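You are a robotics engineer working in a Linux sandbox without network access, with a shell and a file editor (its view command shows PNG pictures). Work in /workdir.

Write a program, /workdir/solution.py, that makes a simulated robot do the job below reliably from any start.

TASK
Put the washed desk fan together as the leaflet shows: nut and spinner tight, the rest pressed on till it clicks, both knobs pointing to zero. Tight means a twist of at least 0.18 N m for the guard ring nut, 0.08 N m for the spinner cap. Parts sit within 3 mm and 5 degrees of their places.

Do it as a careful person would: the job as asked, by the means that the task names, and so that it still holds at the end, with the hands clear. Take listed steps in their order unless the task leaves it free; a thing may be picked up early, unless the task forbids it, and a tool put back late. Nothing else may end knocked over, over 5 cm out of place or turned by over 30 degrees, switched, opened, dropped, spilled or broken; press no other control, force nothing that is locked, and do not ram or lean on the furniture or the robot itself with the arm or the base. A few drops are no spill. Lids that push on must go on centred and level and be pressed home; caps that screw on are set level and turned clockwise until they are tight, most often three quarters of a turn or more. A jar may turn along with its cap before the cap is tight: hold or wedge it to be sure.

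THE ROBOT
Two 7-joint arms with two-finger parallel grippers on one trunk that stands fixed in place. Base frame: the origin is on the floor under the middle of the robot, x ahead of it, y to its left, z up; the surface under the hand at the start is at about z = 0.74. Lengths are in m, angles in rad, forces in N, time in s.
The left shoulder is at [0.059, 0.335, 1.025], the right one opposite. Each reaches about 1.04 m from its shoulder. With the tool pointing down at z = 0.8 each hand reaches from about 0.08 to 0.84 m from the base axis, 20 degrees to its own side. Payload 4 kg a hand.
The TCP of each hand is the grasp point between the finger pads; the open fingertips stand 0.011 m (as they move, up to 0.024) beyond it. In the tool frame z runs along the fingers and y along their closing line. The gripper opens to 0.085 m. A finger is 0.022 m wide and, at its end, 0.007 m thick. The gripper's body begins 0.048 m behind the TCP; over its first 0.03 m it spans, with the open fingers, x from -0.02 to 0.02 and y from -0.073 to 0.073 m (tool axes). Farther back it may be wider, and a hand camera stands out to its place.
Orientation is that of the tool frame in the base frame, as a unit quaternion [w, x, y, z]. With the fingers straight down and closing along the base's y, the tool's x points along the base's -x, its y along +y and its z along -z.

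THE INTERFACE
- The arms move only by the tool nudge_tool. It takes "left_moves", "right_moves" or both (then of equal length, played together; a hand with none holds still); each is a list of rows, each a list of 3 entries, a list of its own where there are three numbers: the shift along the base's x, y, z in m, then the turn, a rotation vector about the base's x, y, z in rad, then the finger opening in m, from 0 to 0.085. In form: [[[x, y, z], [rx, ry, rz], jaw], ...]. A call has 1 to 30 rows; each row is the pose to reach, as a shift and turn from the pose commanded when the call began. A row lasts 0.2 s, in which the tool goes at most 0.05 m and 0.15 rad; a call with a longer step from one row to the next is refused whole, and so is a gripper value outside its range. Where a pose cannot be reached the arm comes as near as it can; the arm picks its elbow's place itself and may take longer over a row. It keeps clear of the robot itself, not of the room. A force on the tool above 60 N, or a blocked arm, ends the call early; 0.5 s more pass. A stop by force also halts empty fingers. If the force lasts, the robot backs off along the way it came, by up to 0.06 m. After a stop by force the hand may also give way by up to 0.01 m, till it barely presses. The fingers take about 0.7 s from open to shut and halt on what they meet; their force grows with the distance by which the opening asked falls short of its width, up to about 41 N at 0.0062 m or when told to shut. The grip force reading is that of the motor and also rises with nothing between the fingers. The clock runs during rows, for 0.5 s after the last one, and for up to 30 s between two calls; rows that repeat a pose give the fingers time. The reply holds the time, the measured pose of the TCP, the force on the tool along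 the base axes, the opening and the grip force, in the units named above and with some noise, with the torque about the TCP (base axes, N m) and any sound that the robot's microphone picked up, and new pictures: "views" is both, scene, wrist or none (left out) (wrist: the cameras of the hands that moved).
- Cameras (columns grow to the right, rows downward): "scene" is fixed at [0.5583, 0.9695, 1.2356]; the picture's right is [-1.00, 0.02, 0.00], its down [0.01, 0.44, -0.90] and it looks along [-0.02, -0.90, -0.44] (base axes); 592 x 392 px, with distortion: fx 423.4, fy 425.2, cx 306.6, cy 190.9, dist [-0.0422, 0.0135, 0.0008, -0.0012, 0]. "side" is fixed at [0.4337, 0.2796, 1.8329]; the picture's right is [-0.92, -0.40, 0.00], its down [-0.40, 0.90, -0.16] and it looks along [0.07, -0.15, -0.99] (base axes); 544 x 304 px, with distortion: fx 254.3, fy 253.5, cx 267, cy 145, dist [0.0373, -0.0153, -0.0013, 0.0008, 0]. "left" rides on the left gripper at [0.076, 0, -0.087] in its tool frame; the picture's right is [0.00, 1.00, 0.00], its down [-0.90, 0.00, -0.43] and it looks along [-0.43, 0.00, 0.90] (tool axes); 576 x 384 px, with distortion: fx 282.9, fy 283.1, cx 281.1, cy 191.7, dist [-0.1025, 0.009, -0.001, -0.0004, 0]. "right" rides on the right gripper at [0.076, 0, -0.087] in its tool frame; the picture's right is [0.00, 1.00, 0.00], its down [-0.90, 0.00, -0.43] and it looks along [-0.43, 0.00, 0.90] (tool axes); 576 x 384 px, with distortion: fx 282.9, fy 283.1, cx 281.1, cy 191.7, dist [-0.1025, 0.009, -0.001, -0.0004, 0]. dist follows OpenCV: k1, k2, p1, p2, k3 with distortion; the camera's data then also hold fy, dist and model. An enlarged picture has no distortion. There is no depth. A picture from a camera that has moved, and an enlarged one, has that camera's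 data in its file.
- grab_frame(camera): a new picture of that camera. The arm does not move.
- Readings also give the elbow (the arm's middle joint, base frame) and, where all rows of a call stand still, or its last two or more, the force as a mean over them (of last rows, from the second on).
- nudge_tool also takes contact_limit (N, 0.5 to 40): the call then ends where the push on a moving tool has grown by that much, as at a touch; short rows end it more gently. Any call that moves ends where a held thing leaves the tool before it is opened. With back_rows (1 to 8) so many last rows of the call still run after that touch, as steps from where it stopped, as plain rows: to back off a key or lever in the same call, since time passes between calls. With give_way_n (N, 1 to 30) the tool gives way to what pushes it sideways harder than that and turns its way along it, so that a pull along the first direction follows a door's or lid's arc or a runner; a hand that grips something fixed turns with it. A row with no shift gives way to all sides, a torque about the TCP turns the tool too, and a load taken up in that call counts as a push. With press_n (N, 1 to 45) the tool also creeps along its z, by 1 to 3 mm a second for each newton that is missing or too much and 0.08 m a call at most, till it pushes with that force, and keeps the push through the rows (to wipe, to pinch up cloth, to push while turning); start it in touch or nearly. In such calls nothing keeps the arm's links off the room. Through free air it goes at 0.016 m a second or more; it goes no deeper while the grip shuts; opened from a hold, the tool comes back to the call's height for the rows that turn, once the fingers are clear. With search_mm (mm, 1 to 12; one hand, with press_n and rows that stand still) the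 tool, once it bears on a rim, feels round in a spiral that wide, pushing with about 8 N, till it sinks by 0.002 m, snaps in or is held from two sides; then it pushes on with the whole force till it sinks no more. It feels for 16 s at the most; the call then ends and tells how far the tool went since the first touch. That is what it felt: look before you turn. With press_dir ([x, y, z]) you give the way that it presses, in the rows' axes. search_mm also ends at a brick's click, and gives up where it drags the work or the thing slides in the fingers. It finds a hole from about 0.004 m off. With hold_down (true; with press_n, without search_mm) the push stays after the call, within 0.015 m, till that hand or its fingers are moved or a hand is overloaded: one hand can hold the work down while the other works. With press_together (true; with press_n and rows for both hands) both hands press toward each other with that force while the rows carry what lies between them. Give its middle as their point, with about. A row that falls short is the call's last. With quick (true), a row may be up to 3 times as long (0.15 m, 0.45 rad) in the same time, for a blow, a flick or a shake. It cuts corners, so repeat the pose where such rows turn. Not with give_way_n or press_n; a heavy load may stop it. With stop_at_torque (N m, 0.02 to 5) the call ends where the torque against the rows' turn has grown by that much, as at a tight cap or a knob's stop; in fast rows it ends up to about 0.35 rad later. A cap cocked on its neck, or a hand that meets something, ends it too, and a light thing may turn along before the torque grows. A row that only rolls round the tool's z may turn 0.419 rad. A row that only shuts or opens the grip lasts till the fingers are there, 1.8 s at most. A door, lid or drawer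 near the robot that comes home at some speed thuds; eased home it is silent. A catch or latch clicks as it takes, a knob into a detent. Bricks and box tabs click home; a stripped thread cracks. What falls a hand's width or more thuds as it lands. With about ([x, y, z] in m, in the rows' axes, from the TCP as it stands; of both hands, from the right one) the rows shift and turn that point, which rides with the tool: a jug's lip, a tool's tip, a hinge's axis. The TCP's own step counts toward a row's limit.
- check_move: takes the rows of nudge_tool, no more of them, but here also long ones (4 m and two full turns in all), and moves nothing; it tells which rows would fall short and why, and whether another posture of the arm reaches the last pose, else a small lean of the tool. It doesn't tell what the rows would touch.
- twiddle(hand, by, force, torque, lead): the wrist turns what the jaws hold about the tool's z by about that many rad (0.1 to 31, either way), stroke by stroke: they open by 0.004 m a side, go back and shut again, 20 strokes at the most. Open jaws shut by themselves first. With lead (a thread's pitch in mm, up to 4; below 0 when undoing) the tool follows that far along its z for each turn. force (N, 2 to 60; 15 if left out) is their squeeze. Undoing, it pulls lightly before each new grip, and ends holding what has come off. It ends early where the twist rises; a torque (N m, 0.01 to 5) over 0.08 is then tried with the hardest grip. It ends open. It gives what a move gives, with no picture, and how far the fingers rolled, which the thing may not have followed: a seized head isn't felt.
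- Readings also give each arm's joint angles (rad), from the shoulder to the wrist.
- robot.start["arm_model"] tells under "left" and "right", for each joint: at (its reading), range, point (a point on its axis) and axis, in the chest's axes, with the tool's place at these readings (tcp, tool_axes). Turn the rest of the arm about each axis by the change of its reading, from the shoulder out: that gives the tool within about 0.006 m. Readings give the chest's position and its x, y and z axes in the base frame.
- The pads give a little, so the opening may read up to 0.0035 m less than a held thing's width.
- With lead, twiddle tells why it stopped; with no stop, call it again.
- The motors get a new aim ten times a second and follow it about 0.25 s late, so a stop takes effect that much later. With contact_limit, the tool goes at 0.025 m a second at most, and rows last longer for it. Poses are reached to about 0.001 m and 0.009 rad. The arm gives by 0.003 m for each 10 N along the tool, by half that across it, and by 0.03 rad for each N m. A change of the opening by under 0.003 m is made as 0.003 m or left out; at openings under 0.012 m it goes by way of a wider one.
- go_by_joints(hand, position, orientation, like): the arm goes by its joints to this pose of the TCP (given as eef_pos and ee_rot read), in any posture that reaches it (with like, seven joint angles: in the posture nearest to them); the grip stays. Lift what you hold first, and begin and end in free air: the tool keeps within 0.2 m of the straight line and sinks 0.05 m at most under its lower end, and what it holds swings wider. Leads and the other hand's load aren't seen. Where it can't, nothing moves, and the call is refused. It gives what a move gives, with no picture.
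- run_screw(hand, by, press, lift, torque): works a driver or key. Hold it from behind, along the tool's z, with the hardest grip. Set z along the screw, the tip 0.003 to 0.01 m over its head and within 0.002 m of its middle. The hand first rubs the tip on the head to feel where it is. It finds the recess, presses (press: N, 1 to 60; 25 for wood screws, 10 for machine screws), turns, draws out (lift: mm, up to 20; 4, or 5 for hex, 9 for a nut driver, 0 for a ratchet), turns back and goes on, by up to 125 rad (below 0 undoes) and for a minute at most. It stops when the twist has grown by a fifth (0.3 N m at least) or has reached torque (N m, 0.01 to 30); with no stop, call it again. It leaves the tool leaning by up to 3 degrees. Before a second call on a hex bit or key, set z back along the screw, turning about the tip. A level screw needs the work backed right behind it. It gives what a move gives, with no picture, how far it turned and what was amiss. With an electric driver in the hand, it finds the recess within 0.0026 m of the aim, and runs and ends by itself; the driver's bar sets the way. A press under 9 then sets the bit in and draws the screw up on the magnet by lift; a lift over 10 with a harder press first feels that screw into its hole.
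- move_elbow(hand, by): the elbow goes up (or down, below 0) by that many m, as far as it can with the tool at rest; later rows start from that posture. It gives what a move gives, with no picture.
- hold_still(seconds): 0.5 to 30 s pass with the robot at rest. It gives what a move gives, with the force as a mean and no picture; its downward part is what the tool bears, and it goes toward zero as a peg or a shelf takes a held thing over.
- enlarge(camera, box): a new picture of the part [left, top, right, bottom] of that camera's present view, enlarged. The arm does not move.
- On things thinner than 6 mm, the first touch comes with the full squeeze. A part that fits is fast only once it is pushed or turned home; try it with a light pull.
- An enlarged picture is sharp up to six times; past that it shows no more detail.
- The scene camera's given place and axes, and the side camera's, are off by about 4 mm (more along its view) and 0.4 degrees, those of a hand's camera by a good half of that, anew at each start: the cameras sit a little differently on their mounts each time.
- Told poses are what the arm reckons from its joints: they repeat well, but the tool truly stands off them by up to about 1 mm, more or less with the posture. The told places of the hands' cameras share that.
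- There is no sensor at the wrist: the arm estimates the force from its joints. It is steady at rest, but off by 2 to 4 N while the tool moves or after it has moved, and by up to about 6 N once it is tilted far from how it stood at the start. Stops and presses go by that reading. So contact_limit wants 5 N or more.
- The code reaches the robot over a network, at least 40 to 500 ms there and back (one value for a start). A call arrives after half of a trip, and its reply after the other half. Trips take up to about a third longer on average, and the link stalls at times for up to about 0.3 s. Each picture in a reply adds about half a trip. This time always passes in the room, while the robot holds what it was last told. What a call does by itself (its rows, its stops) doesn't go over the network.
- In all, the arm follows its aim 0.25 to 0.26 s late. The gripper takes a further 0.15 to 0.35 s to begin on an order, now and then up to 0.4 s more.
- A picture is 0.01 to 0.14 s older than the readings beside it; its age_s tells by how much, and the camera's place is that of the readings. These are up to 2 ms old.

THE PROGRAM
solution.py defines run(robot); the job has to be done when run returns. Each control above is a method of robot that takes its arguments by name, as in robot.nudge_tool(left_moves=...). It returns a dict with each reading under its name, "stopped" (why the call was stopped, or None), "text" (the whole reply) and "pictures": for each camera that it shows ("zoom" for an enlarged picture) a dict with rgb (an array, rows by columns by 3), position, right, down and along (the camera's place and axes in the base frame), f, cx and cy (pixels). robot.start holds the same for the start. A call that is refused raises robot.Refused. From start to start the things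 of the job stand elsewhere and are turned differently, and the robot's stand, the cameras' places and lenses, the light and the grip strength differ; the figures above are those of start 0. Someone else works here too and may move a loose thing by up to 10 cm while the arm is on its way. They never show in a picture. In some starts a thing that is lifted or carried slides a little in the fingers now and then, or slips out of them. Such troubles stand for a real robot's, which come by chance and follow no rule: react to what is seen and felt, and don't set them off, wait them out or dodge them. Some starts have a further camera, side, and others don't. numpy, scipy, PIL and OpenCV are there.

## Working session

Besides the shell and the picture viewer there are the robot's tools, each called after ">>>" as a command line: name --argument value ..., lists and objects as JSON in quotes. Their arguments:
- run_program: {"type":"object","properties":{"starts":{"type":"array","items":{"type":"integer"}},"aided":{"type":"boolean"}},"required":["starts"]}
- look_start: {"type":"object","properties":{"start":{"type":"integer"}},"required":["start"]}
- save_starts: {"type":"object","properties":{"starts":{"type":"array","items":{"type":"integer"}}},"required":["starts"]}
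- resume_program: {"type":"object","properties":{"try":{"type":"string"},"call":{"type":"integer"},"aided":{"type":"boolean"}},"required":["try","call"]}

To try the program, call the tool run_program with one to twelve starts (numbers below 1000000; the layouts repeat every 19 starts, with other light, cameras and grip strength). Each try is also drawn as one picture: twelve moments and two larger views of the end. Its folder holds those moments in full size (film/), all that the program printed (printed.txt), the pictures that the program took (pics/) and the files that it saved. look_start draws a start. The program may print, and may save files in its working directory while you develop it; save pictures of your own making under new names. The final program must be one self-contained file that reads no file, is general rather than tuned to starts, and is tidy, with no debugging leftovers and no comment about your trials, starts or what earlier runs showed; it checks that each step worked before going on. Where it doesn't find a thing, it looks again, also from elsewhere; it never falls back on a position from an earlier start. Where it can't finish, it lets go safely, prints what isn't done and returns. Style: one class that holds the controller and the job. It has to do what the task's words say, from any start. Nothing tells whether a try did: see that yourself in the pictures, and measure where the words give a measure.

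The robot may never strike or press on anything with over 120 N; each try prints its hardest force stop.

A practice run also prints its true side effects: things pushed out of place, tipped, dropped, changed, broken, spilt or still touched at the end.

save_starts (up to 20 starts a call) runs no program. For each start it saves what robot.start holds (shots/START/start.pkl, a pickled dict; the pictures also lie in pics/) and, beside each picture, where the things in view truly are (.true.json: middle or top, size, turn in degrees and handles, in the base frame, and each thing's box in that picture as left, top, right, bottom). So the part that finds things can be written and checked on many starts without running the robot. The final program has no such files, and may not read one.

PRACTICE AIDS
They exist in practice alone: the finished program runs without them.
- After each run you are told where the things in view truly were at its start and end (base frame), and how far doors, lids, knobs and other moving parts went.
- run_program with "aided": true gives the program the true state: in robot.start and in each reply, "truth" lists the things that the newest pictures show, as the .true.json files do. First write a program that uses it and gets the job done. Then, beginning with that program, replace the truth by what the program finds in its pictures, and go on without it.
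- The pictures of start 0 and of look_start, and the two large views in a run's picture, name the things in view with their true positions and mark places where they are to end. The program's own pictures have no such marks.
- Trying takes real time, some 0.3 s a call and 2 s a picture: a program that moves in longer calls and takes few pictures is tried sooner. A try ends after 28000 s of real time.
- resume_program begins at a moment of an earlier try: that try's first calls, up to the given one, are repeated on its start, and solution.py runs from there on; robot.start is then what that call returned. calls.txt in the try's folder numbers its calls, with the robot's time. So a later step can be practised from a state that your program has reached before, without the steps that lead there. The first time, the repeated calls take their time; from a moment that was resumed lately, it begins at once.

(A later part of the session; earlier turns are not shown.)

View /tmp/m.png

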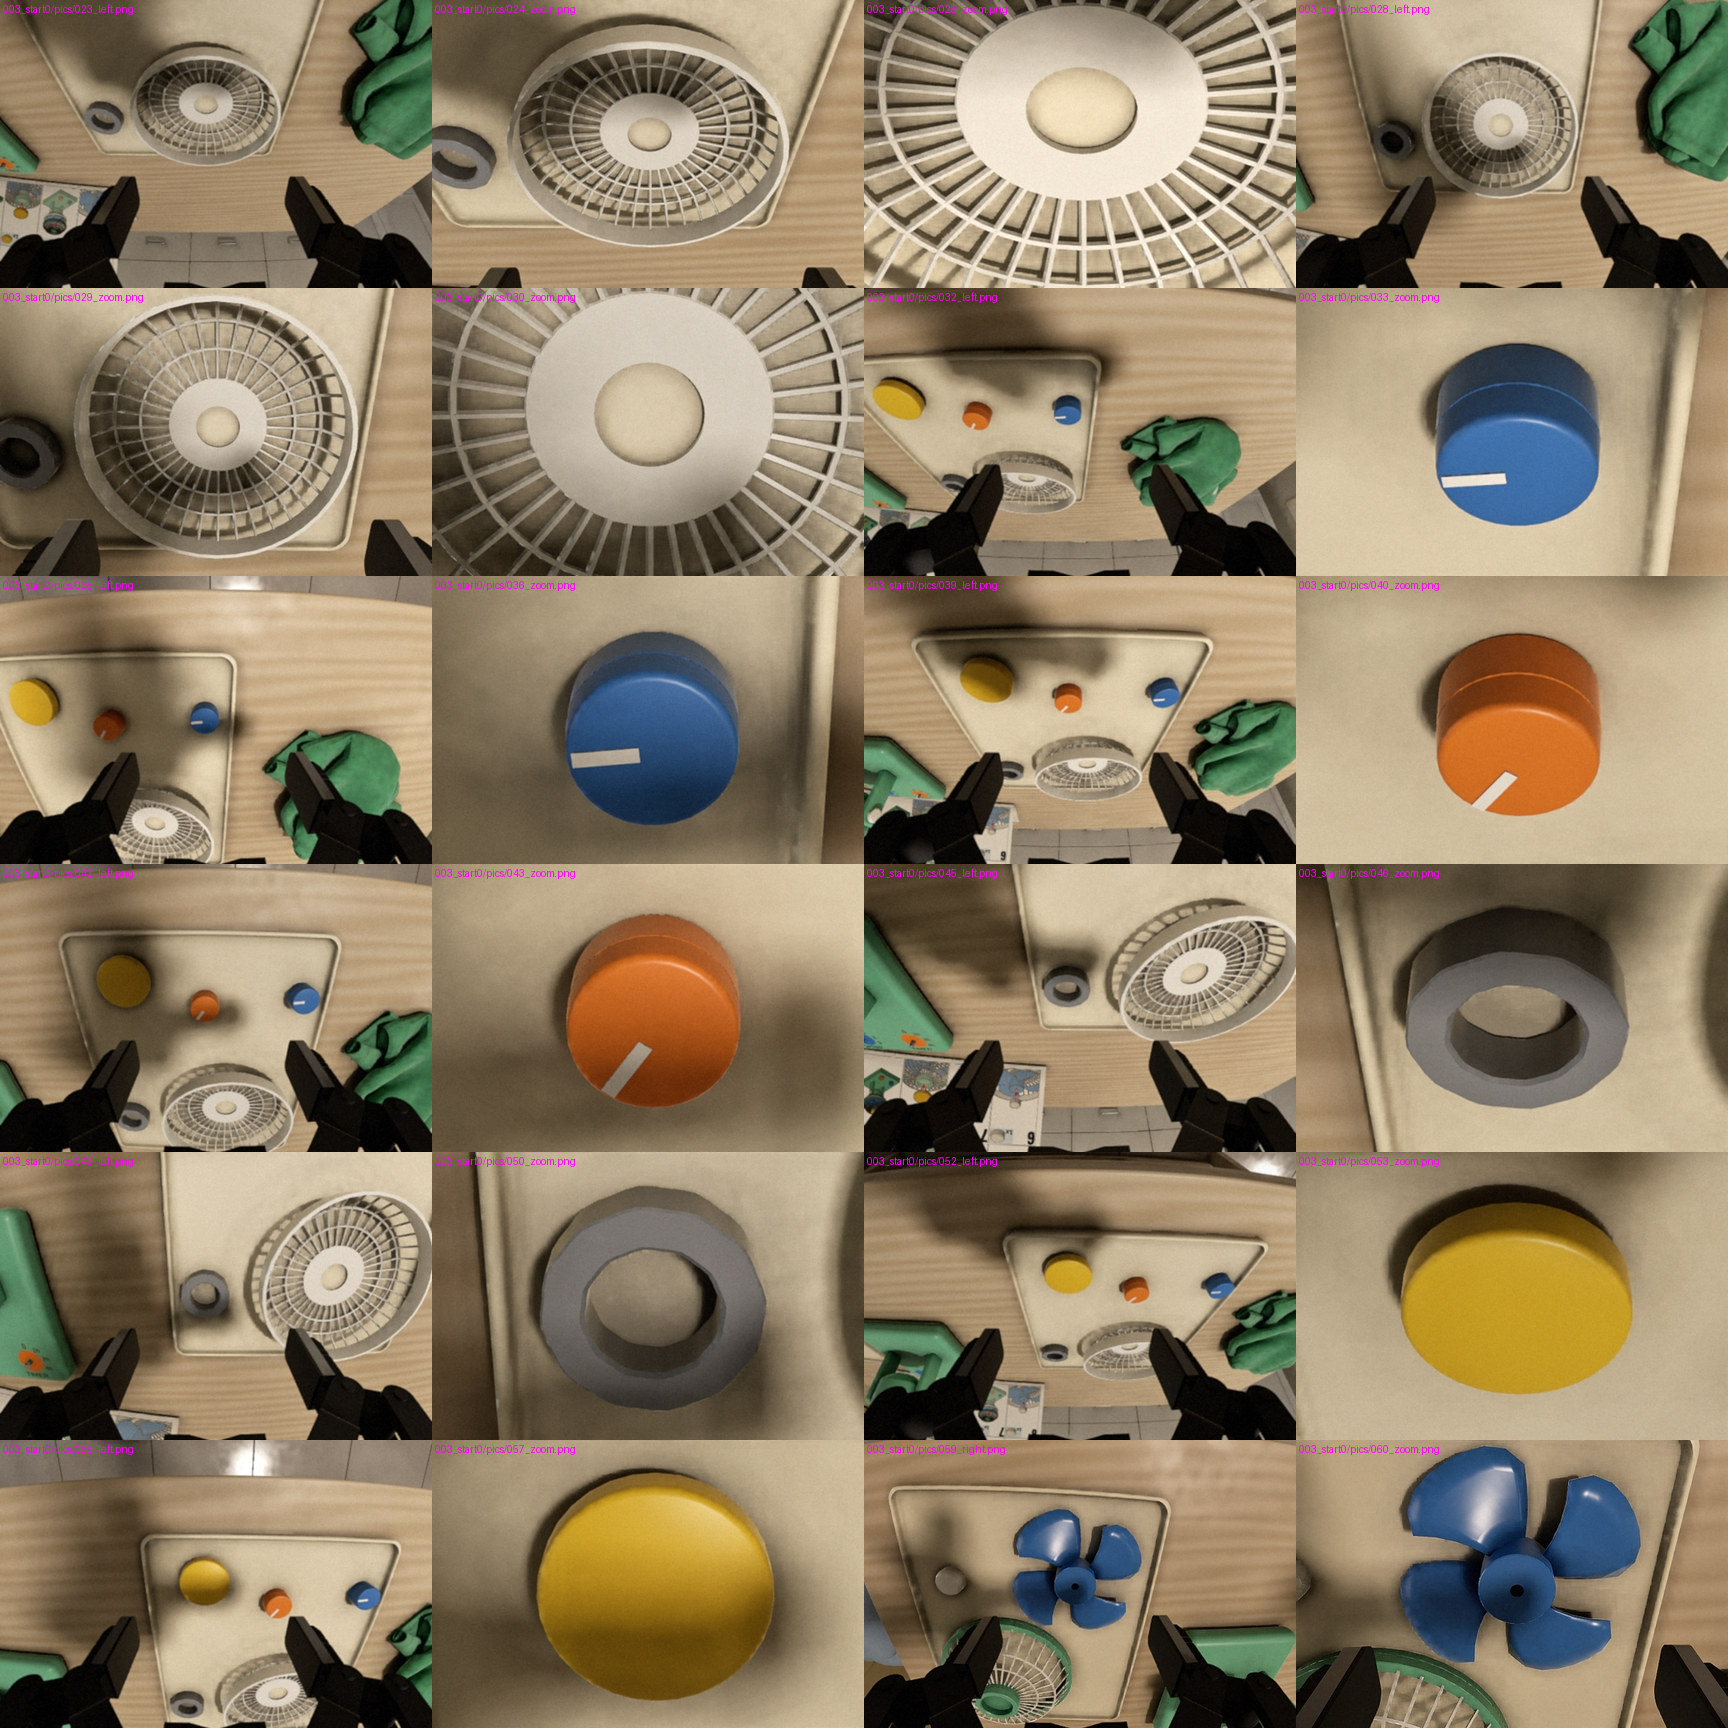

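View /tmp/m2.png

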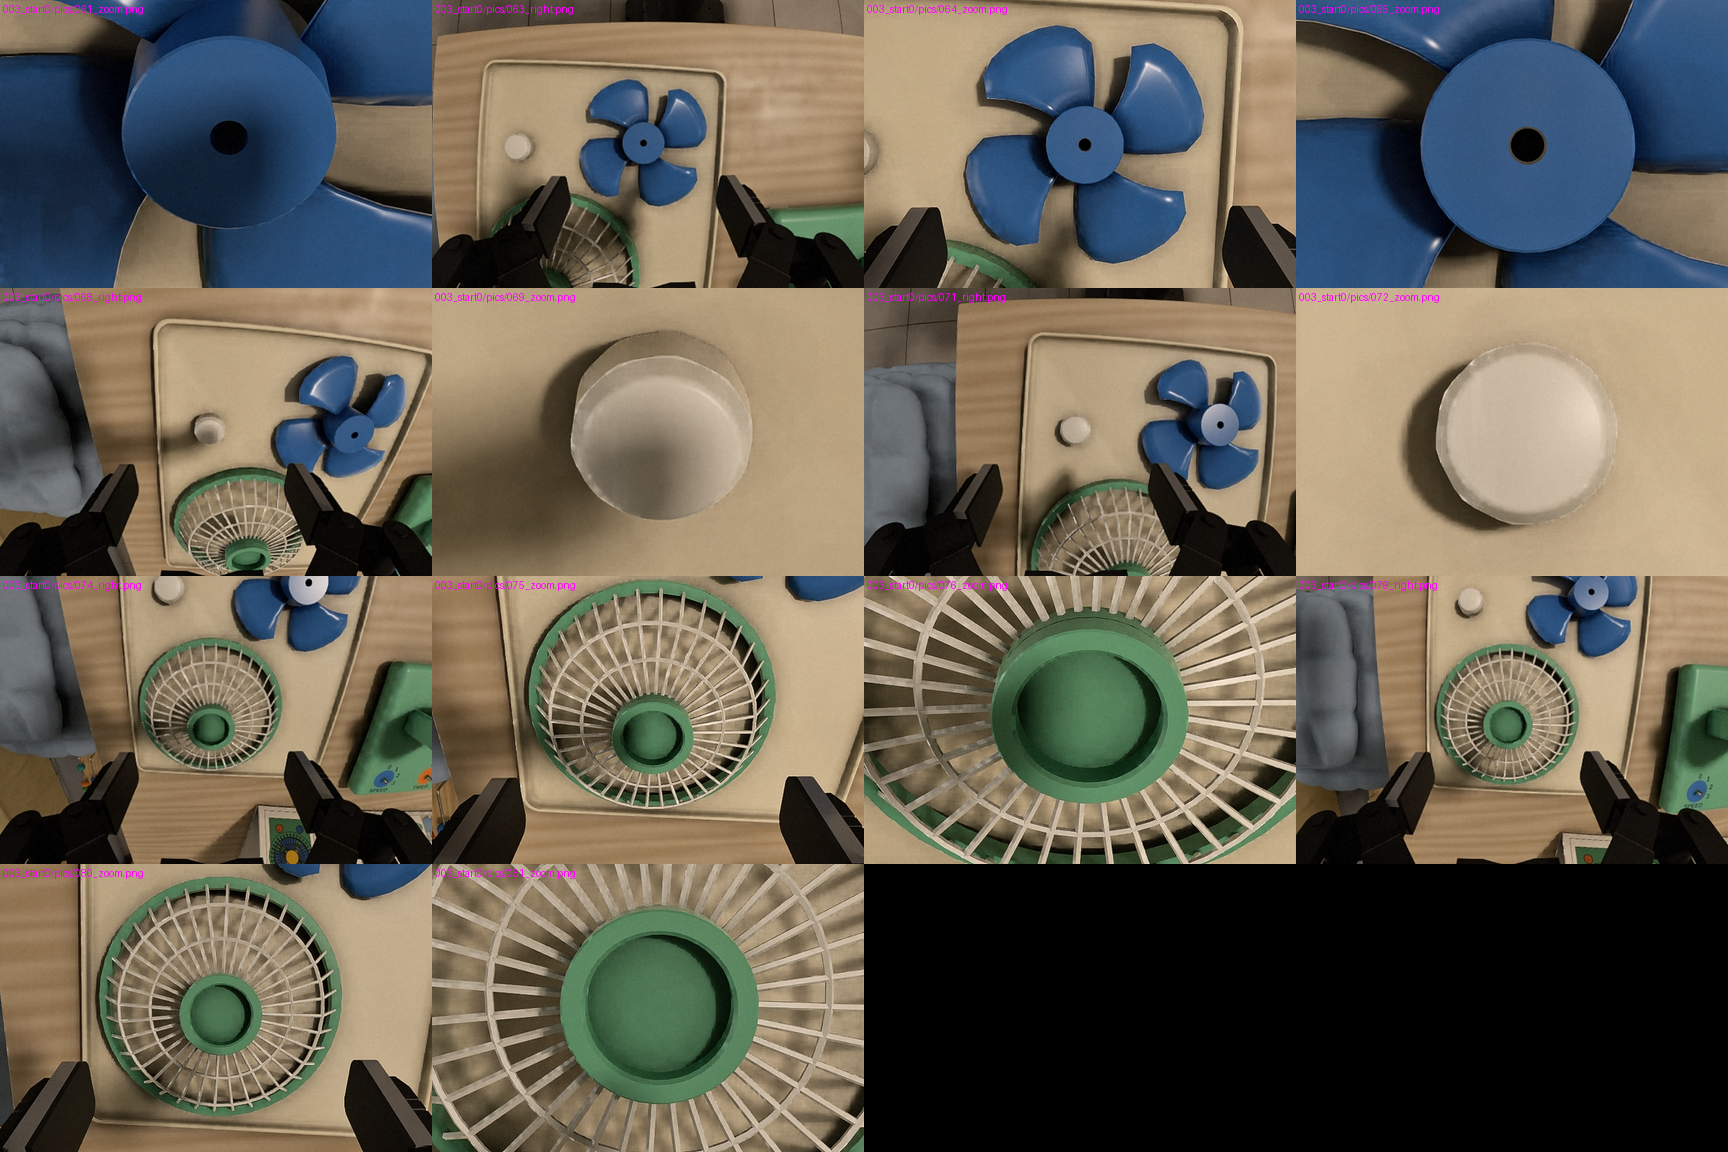

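```bash
cd /workdir && df -h . | tail -1; tail -5 runs/009_start8/calls.txt | cut -c1-250; ls runs/009_start8; python3 -c "
import pickle,json
st=pickle.load(open('shots/0/start.pkl','rb'))
print(st.keys()); print(st['arm_model']['left'])
print(open('shots/0/pics/000_side.true.json').read()[:2500])
"; grep -n twiddle runs/00[789]*/calls.txt | cut -c1-220 | head -30
```

```text
/dev/vda        252G  1.6G   80G   2% /
309 679.3 s nudge_tool
310 679.4 s grab_frame
311 679.5 s grab_frame
312 682.4 s nudge_tool
313 682.5 s enlarge
calls.txt
end_side.png
film
film.png
front_held.png
front_hover.png
front_side.png
front_side2.png
hub_hover.png
hub_side.png
pics
printed.txt
solution.py
spin_held.png
spin_hover.png
spin_side.png
dict_keys(['stopped', 'text', 'time_s', 'left_eef_pos', 'left_ee_rot', 'left_force', 'left_wrist_torque', 'left_finger_gap', 'left_grasp_force', 'left_joint angles', 'left_elbow', 'right_eef_pos', 'right_ee_rot', 'right_force', 'right_wrist_torque', 'right_finger_gap', 'right_grasp_force', 'right_joint angles', 'right_elbow', 'chest position', 'chest axes', 'pictures', 'arm_model'])
{'at': [-0.18972, 0.18535, -0.63163, 1.55299, 0.10996, 1.4392, 2.69392], 'range': [[-3.05433, 3.05433], [-2.19911, 2.19911], [-3.05433, 3.05433], [0.03491, 2.53073], [-3.05433, 3.05433], [-2.04204, 2.04204], [-3.05433, 3.05433]], 'point': [[0.06, 0.33, -0.1284], [0.059, 0.3353, 0.0], [0.0959, 0.3489, 0.2068], [0.1313, 0.3504, 0.4142], [0.3148, 0.2551, 0.3876], [0.4094, 0.2095, 0.3737], [0.4093, 0.2093, 0.2062]], 'axis': [[0.0, 0.0, -1.0], [-0.1886, 0.9821, 0.0], [0.181, 0.0348, 0.9829], [0.4177, 0.902, -0.1088], [0.8934, -0.4296, -0.1313], [0.4333, 0.9012, 0.0], [-0.0001, 0.0, -1.0]], 'slides': [False, False, False, False, False, False, False], 'tcp': [0.4093, 0.2093, 0.0642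], 'tool_axes': [[-1.0, 0.0005, 0.0001], [0.0005, 1.0, 0.0], [-0.0001, 0.0, -1.0]]}
{"time_s": 0.0, "things": [{"name": "desk fan base", "centre": [0.715, 0.056, 0.835], "size": [0.155, 0.2, 0.19], "yaw": 89.0, "tilt": 0, "foot_top_z": [0.74, 0.93], "box": [201, 89, 255, 137]}, {"name": "rear fan guard", "centre": [0.686, 0.426, 0.762], "size": [0.16, 0.16, 0.036], "yaw": 179.0, "tilt": 0, "foot_top_z": [0.744, 0.78], "box": [176, 175, 216, 214]}, {"name": "fan rotor", "centre": [0.544, -0.148, 0.758], "size": [0.13, 0.13, 0.028], "yaw": -164.0, "tilt": 0, "foot_top_z": [0.744, 0.772], "box": [267, 73, 297, 102]}, {"name": "speed knob", "centre": [0.524, 0.495, 0.752], "size": [0.028, 0.028, 0.017], "yaw": -175.0, "tilt": 0, "foot_top_z": [0.744, 0.761], "box": [221, 222, 229, 229]}, {"name": "timer knob", "centre": [0.532, 0.399, 0.752], "size": [0.028, 0.028, 0.017], "yaw": -126.0, "tilt": 0, "foot_top_z": [0.744, 0.761], "box": [230, 199, 237, 206]}, {"name": "guard ring nut", "centre": [0.702, 0.297, 0.751], "size": [0.046, 0.046, 0.014], "yaw": -143.0, "tilt": 0, "foot_top_z": [0.744, 0.758], "box": [202, 159, 212, 170]}, {"name": "spinner cap", "centre": [0.548, -0.276, 0.752], "size": [0.028, 0.028, 0.016], "yaw": -27.0, "tilt": 0, "foot_top_z": [0.744, 0.76], "box": [289, 60, 296, 66]}, {"name": "front fan guard", "centre": [0.68, -0.236, 0.771], "size": [0.168, 0.168, 0.055], "yaw": -94.0, "tilt": 0, "foot_top_z": [0.744, 0.799], "box": [244, 41, 281, 77]}, {"name": "hub cover", "centre": [0.507, 0.324, 0.753], "size": [0.048, 0.048, 0.018], "yaw": -91.0, "tilt": 0, "foot_top_z": [0.744, 0.762], "box": [241, 183, 252, 194]}, {"name": "fan drying tray", "centre": [0.621, -0.201, 0.745], "size": [0.26, 0.32, 0.011], "yaw": -94.0, "tilt": 0, "foot_top_z": [0.74, 0.751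], "box": [227, 33, 310, 110]}, {"name": "fan drying tray", "centre": [0.622, 0.393, 0.745], "size": [0.26, 0.32, 0.011], "yaw": -91.0, "tilt": 0, "foot_top_z": [0.74, 0.751], "box": [166, 151, 261, 238]}]}
runs/007_start8/calls.txt:103:103 172.1 s twiddle
runs/008_start8/calls.txt:103:103 172.1 s twiddle
runs/008_start8/calls.txt:108:108 204.6 s twiddle
runs/008_start8/calls.txt:111:111 225.9 s twiddle
runs/008_start8/calls.txt:114:114 247.1 s twiddle
runs/008_start8/calls.txt:117:117 267.9 s twiddle
runs/008_start8/calls.txt:120:120 299.1 s twiddle
runs/008_start8/calls.txt:123:123 322.0 s twiddle
runs/008_start8/calls.txt:126:126 345.1 s twiddle
runs/008_start8/calls.txt:129:129 374.8 s twiddle
runs/009_start8/calls.txt:103:103 172.1 s twiddle
runs/009_start8/calls.txt:108:108 204.6 s twiddle
runs/009_start8/calls.txt:111:111 225.9 s twiddle
runs/009_start8/calls.txt:114:114 247.1 s twiddle
runs/009_start8/calls.txt:117:117 267.9 s twiddle
runs/009_start8/calls.txt:120:120 299.1 s twiddle
runs/009_start8/calls.txt:123:123 322.0 s twiddle
runs/009_start8/calls.txt:126:126 345.1 s twiddle
runs/009_start8/calls.txt:129:129 374.8 s twiddle
runs/009_start8/calls.txt:216:216 500.6 s twiddle
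runs/009_start8/calls.txt:219:219 533.0 s twiddle
runs/009_start8/calls.txt:222:222 565.6 s twiddle
runs/009_start8/calls.txt:225:225 580.2 s twiddle
```

```bash
mkdir -p /workdir/dev && cd /workdir && cat > dev/collect.py <<'EOF'
import pickle
import numpy as np
from scipy.spatial.transform import Rotation as Rot
SH = {'left': np.array([.06, .33, 1.025]), 'right': np.array([.06, -.33, 1.025])}
def wrap(a): return (a + np.pi) % (2 * np.pi) - np.pi
def spin(v): return Rot.from_rotvec(v).as_matrix()
def attitude(b, lean=0.): return spin([0, 0, b]) @ spin([0, -lean, 0]) @ np.diag([1., -1, -1])
class C:
    def __init__(s, robot):
        s.robot = robot; s.now = robot.start; s.jaw = {'left': .085, 'right': .085}; s.T = {}; s.rec = []; s.note(robot.start)
    def note(s, r):
        if 'left_eef_pos' in r: s.now = r
        tr = r.get('truth')
        if tr:
            for t in (tr['things'] if isinstance(tr, dict) else tr):
                k = t['name']
                if k == 'fan drying tray': k += 'L' if t['centre'][1] > .05 else 'R'
                s.T[k] = t
        return r
    def tcp(s, h): return np.array(s.now[h + '_eef_pos'])
    def axes(s, h): return Rot.from_quat(np.roll(s.now[h + '_ee_rot'], -1)).as_matrix()
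    def heading(s, h, p): return np.arctan2(p[1] - SH[h][1], p[0] - SH[h][0])
    def bearing(s, h):
        y = s.axes(h)[:, 1]; b = np.arctan2(y[0], -y[1])
        g = s.heading(h, s.tcp(h)) + s.now[h + '_joint angles'][6] * (-1 if h == 'left' else 1)
        return g + wrap(b - g)
    def glide(s, h, p, b, lean=0., jaw=None):
        p = np.array(p, float); p0 = s.tcp(h); R0 = s.axes(h); b0 = s.bearing(h)
        hd = s.heading(h, p); b1 = hd + wrap(b - hd)
        if jaw is not None: s.jaw[h] = jaw
        own = spin([0, 0, -b0]) @ R0; rv = Rot.from_matrix(attitude(0, lean) @ own.T).as_rotvec()
        n = int(max(1, np.ceil(np.linalg.norm(p - p0) / .045), np.ceil(np.hypot(np.linalg.norm(rv), b1 - b0) / .135)))
        f = list(np.arange(n + 1) / n) + [1, 1]
        P = [p0 + (p - p0) * k for k in f]; Rs = [spin([0, 0, b0 + (b1 - b0) * k]) @ spin(rv * k) @ own for k in f]
        for a in range(0, len(f) - 1, 22):
            rows = [[list(P[k] - P[a]), list(Rot.from_matrix(Rs[k] @ Rs[a].T).as_rotvec()), s.jaw[h]] for k in range(a + 1, min(len(f), a + 23))]
            s.note(s.robot.nudge_tool(**{h + '_moves': rows}))
            if s.now['stopped']: print('STOP', s.now['stopped']); break
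        print(h, np.round(p, 3), 'tw %.2f q7 %.2f' % (b1 - hd, s.now[h + '_joint angles'][6]), 'err', np.round((s.tcp(h) - p) * 1000, 1), np.round(Rot.from_matrix(s.axes(h) @ attitude(b, lean).T).as_rotvec() * 1000, 1), s.now[h + '_force'], s.now[h + '_elbow'])
    def grab(s, h, tag):
        pic = s.note(s.robot.grab_frame(camera=h))['pictures'][h]; s.rec.append((tag, h, pic, s.tcp(h), s.axes(h))); return pic
    def zoom(s, h, P, size, tag):
        R = s.axes(h); d = R.T @ (np.array(P) - s.tcp(h)) - [.0755, 0, -.087]
        z = d @ [-.4305, 0, .9026]; u = 281 + 283 * d[1] / z; v = 192 + 283 * (d @ [-.9026, 0, -.4305]) / z
        hh = min(190, max(32, size / z * 283 / 2)); w = hh * 1.5
        u = np.clip(u, w + 1, 575 - w); v = np.clip(v, hh + 1, 383 - hh)
        pic = s.note(s.robot.enlarge(camera=h, box=[int(u - w), int(v - hh), int(u + w), int(v + hh)]))['pictures']['zoom']
        s.rec.append((tag, h, pic, s.tcp(h), s.axes(h)))
    def within(s, h, p, lim=.72):
        p = np.array(p, float); d = p[:2] - SH[h][:2]; m = np.sqrt(lim ** 2 - (p[2] + .3095 - 1.025) ** 2)
        if np.linalg.norm(d) > m: p[:2] = SH[h][:2] + d / np.linalg.norm(d) * m
        return p
def run(robot):
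    c = C(robot); rng = np.random.default_rng(int(c.tcp('left')[0] * 1e4))
    for h, sg in (('right', -1), ('left', 1)): c.glide(h, [.42, sg * .45, 1.1], sg * np.pi / 2, .2)
    for h, sg, ys in (('left', 1, (.38, .12)), ('right', -1, (-.32, -.05))):
        for y in ys:
            c.glide(h, [.54, y, 1.1], sg * np.pi / 2, .2); c.grab(h, 'survey')
        c.glide(h, [.42, sg * .45, 1.1], sg * np.pi / 2)
    c.note(robot.grab_frame(camera='scene'))
    for h, sg, names in (('left', 1, ('speed knob', 'timer knob', 'rear fan guard', 'guard ring nut', 'hub cover')), ('right', -1, ('fan rotor', 'spinner cap', 'front fan guard'))):
        for k, n in enumerate(names):
            t = c.T[n]; top = np.array([*t['centre'][:2], t['foot_top_z'][1]]); size = t['size'][0]
            p = c.within(h, top + [0, 0, .19]); b = c.heading(h, p) + rng.uniform(-1.2, 1.2)
            c.glide(h, c.within(h, [*c.tcp(h)[:2], max(.96, c.tcp(h)[2])]), c.bearing(h))
            c.glide(h, p, b, jaw=.085); c.grab(h, 'wide ' + n); c.zoom(h, top, size + .03, 'high ' + n)
            if k == 0:
                for db, dz in ((-1.6, .15), (1.6, .15), (1.6, .07), (-1.6, .07)):
                    q = c.within(h, top + [0, 0, dz]); c.glide(h, q, c.heading(h, q) + db); c.zoom(h, top, .05, 'calib ' + n)
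            c.glide(h, c.within(h, top + [0, 0, .08]), b, jaw=min(.062, size + .018)); c.zoom(h, top, size * 1.2 + .02, 'low ' + n)
        c.glide(h, c.within(h, [*c.tcp(h)[:2], 1.0]), c.bearing(h)); c.glide(h, [.42, sg * .45, 1.1], sg * np.pi / 2)
    pickle.dump((c.rec, c.T), open('data.pkl', 'wb'))
EOF
cp dev/collect.py solution.py
```

```text
(no output)
```

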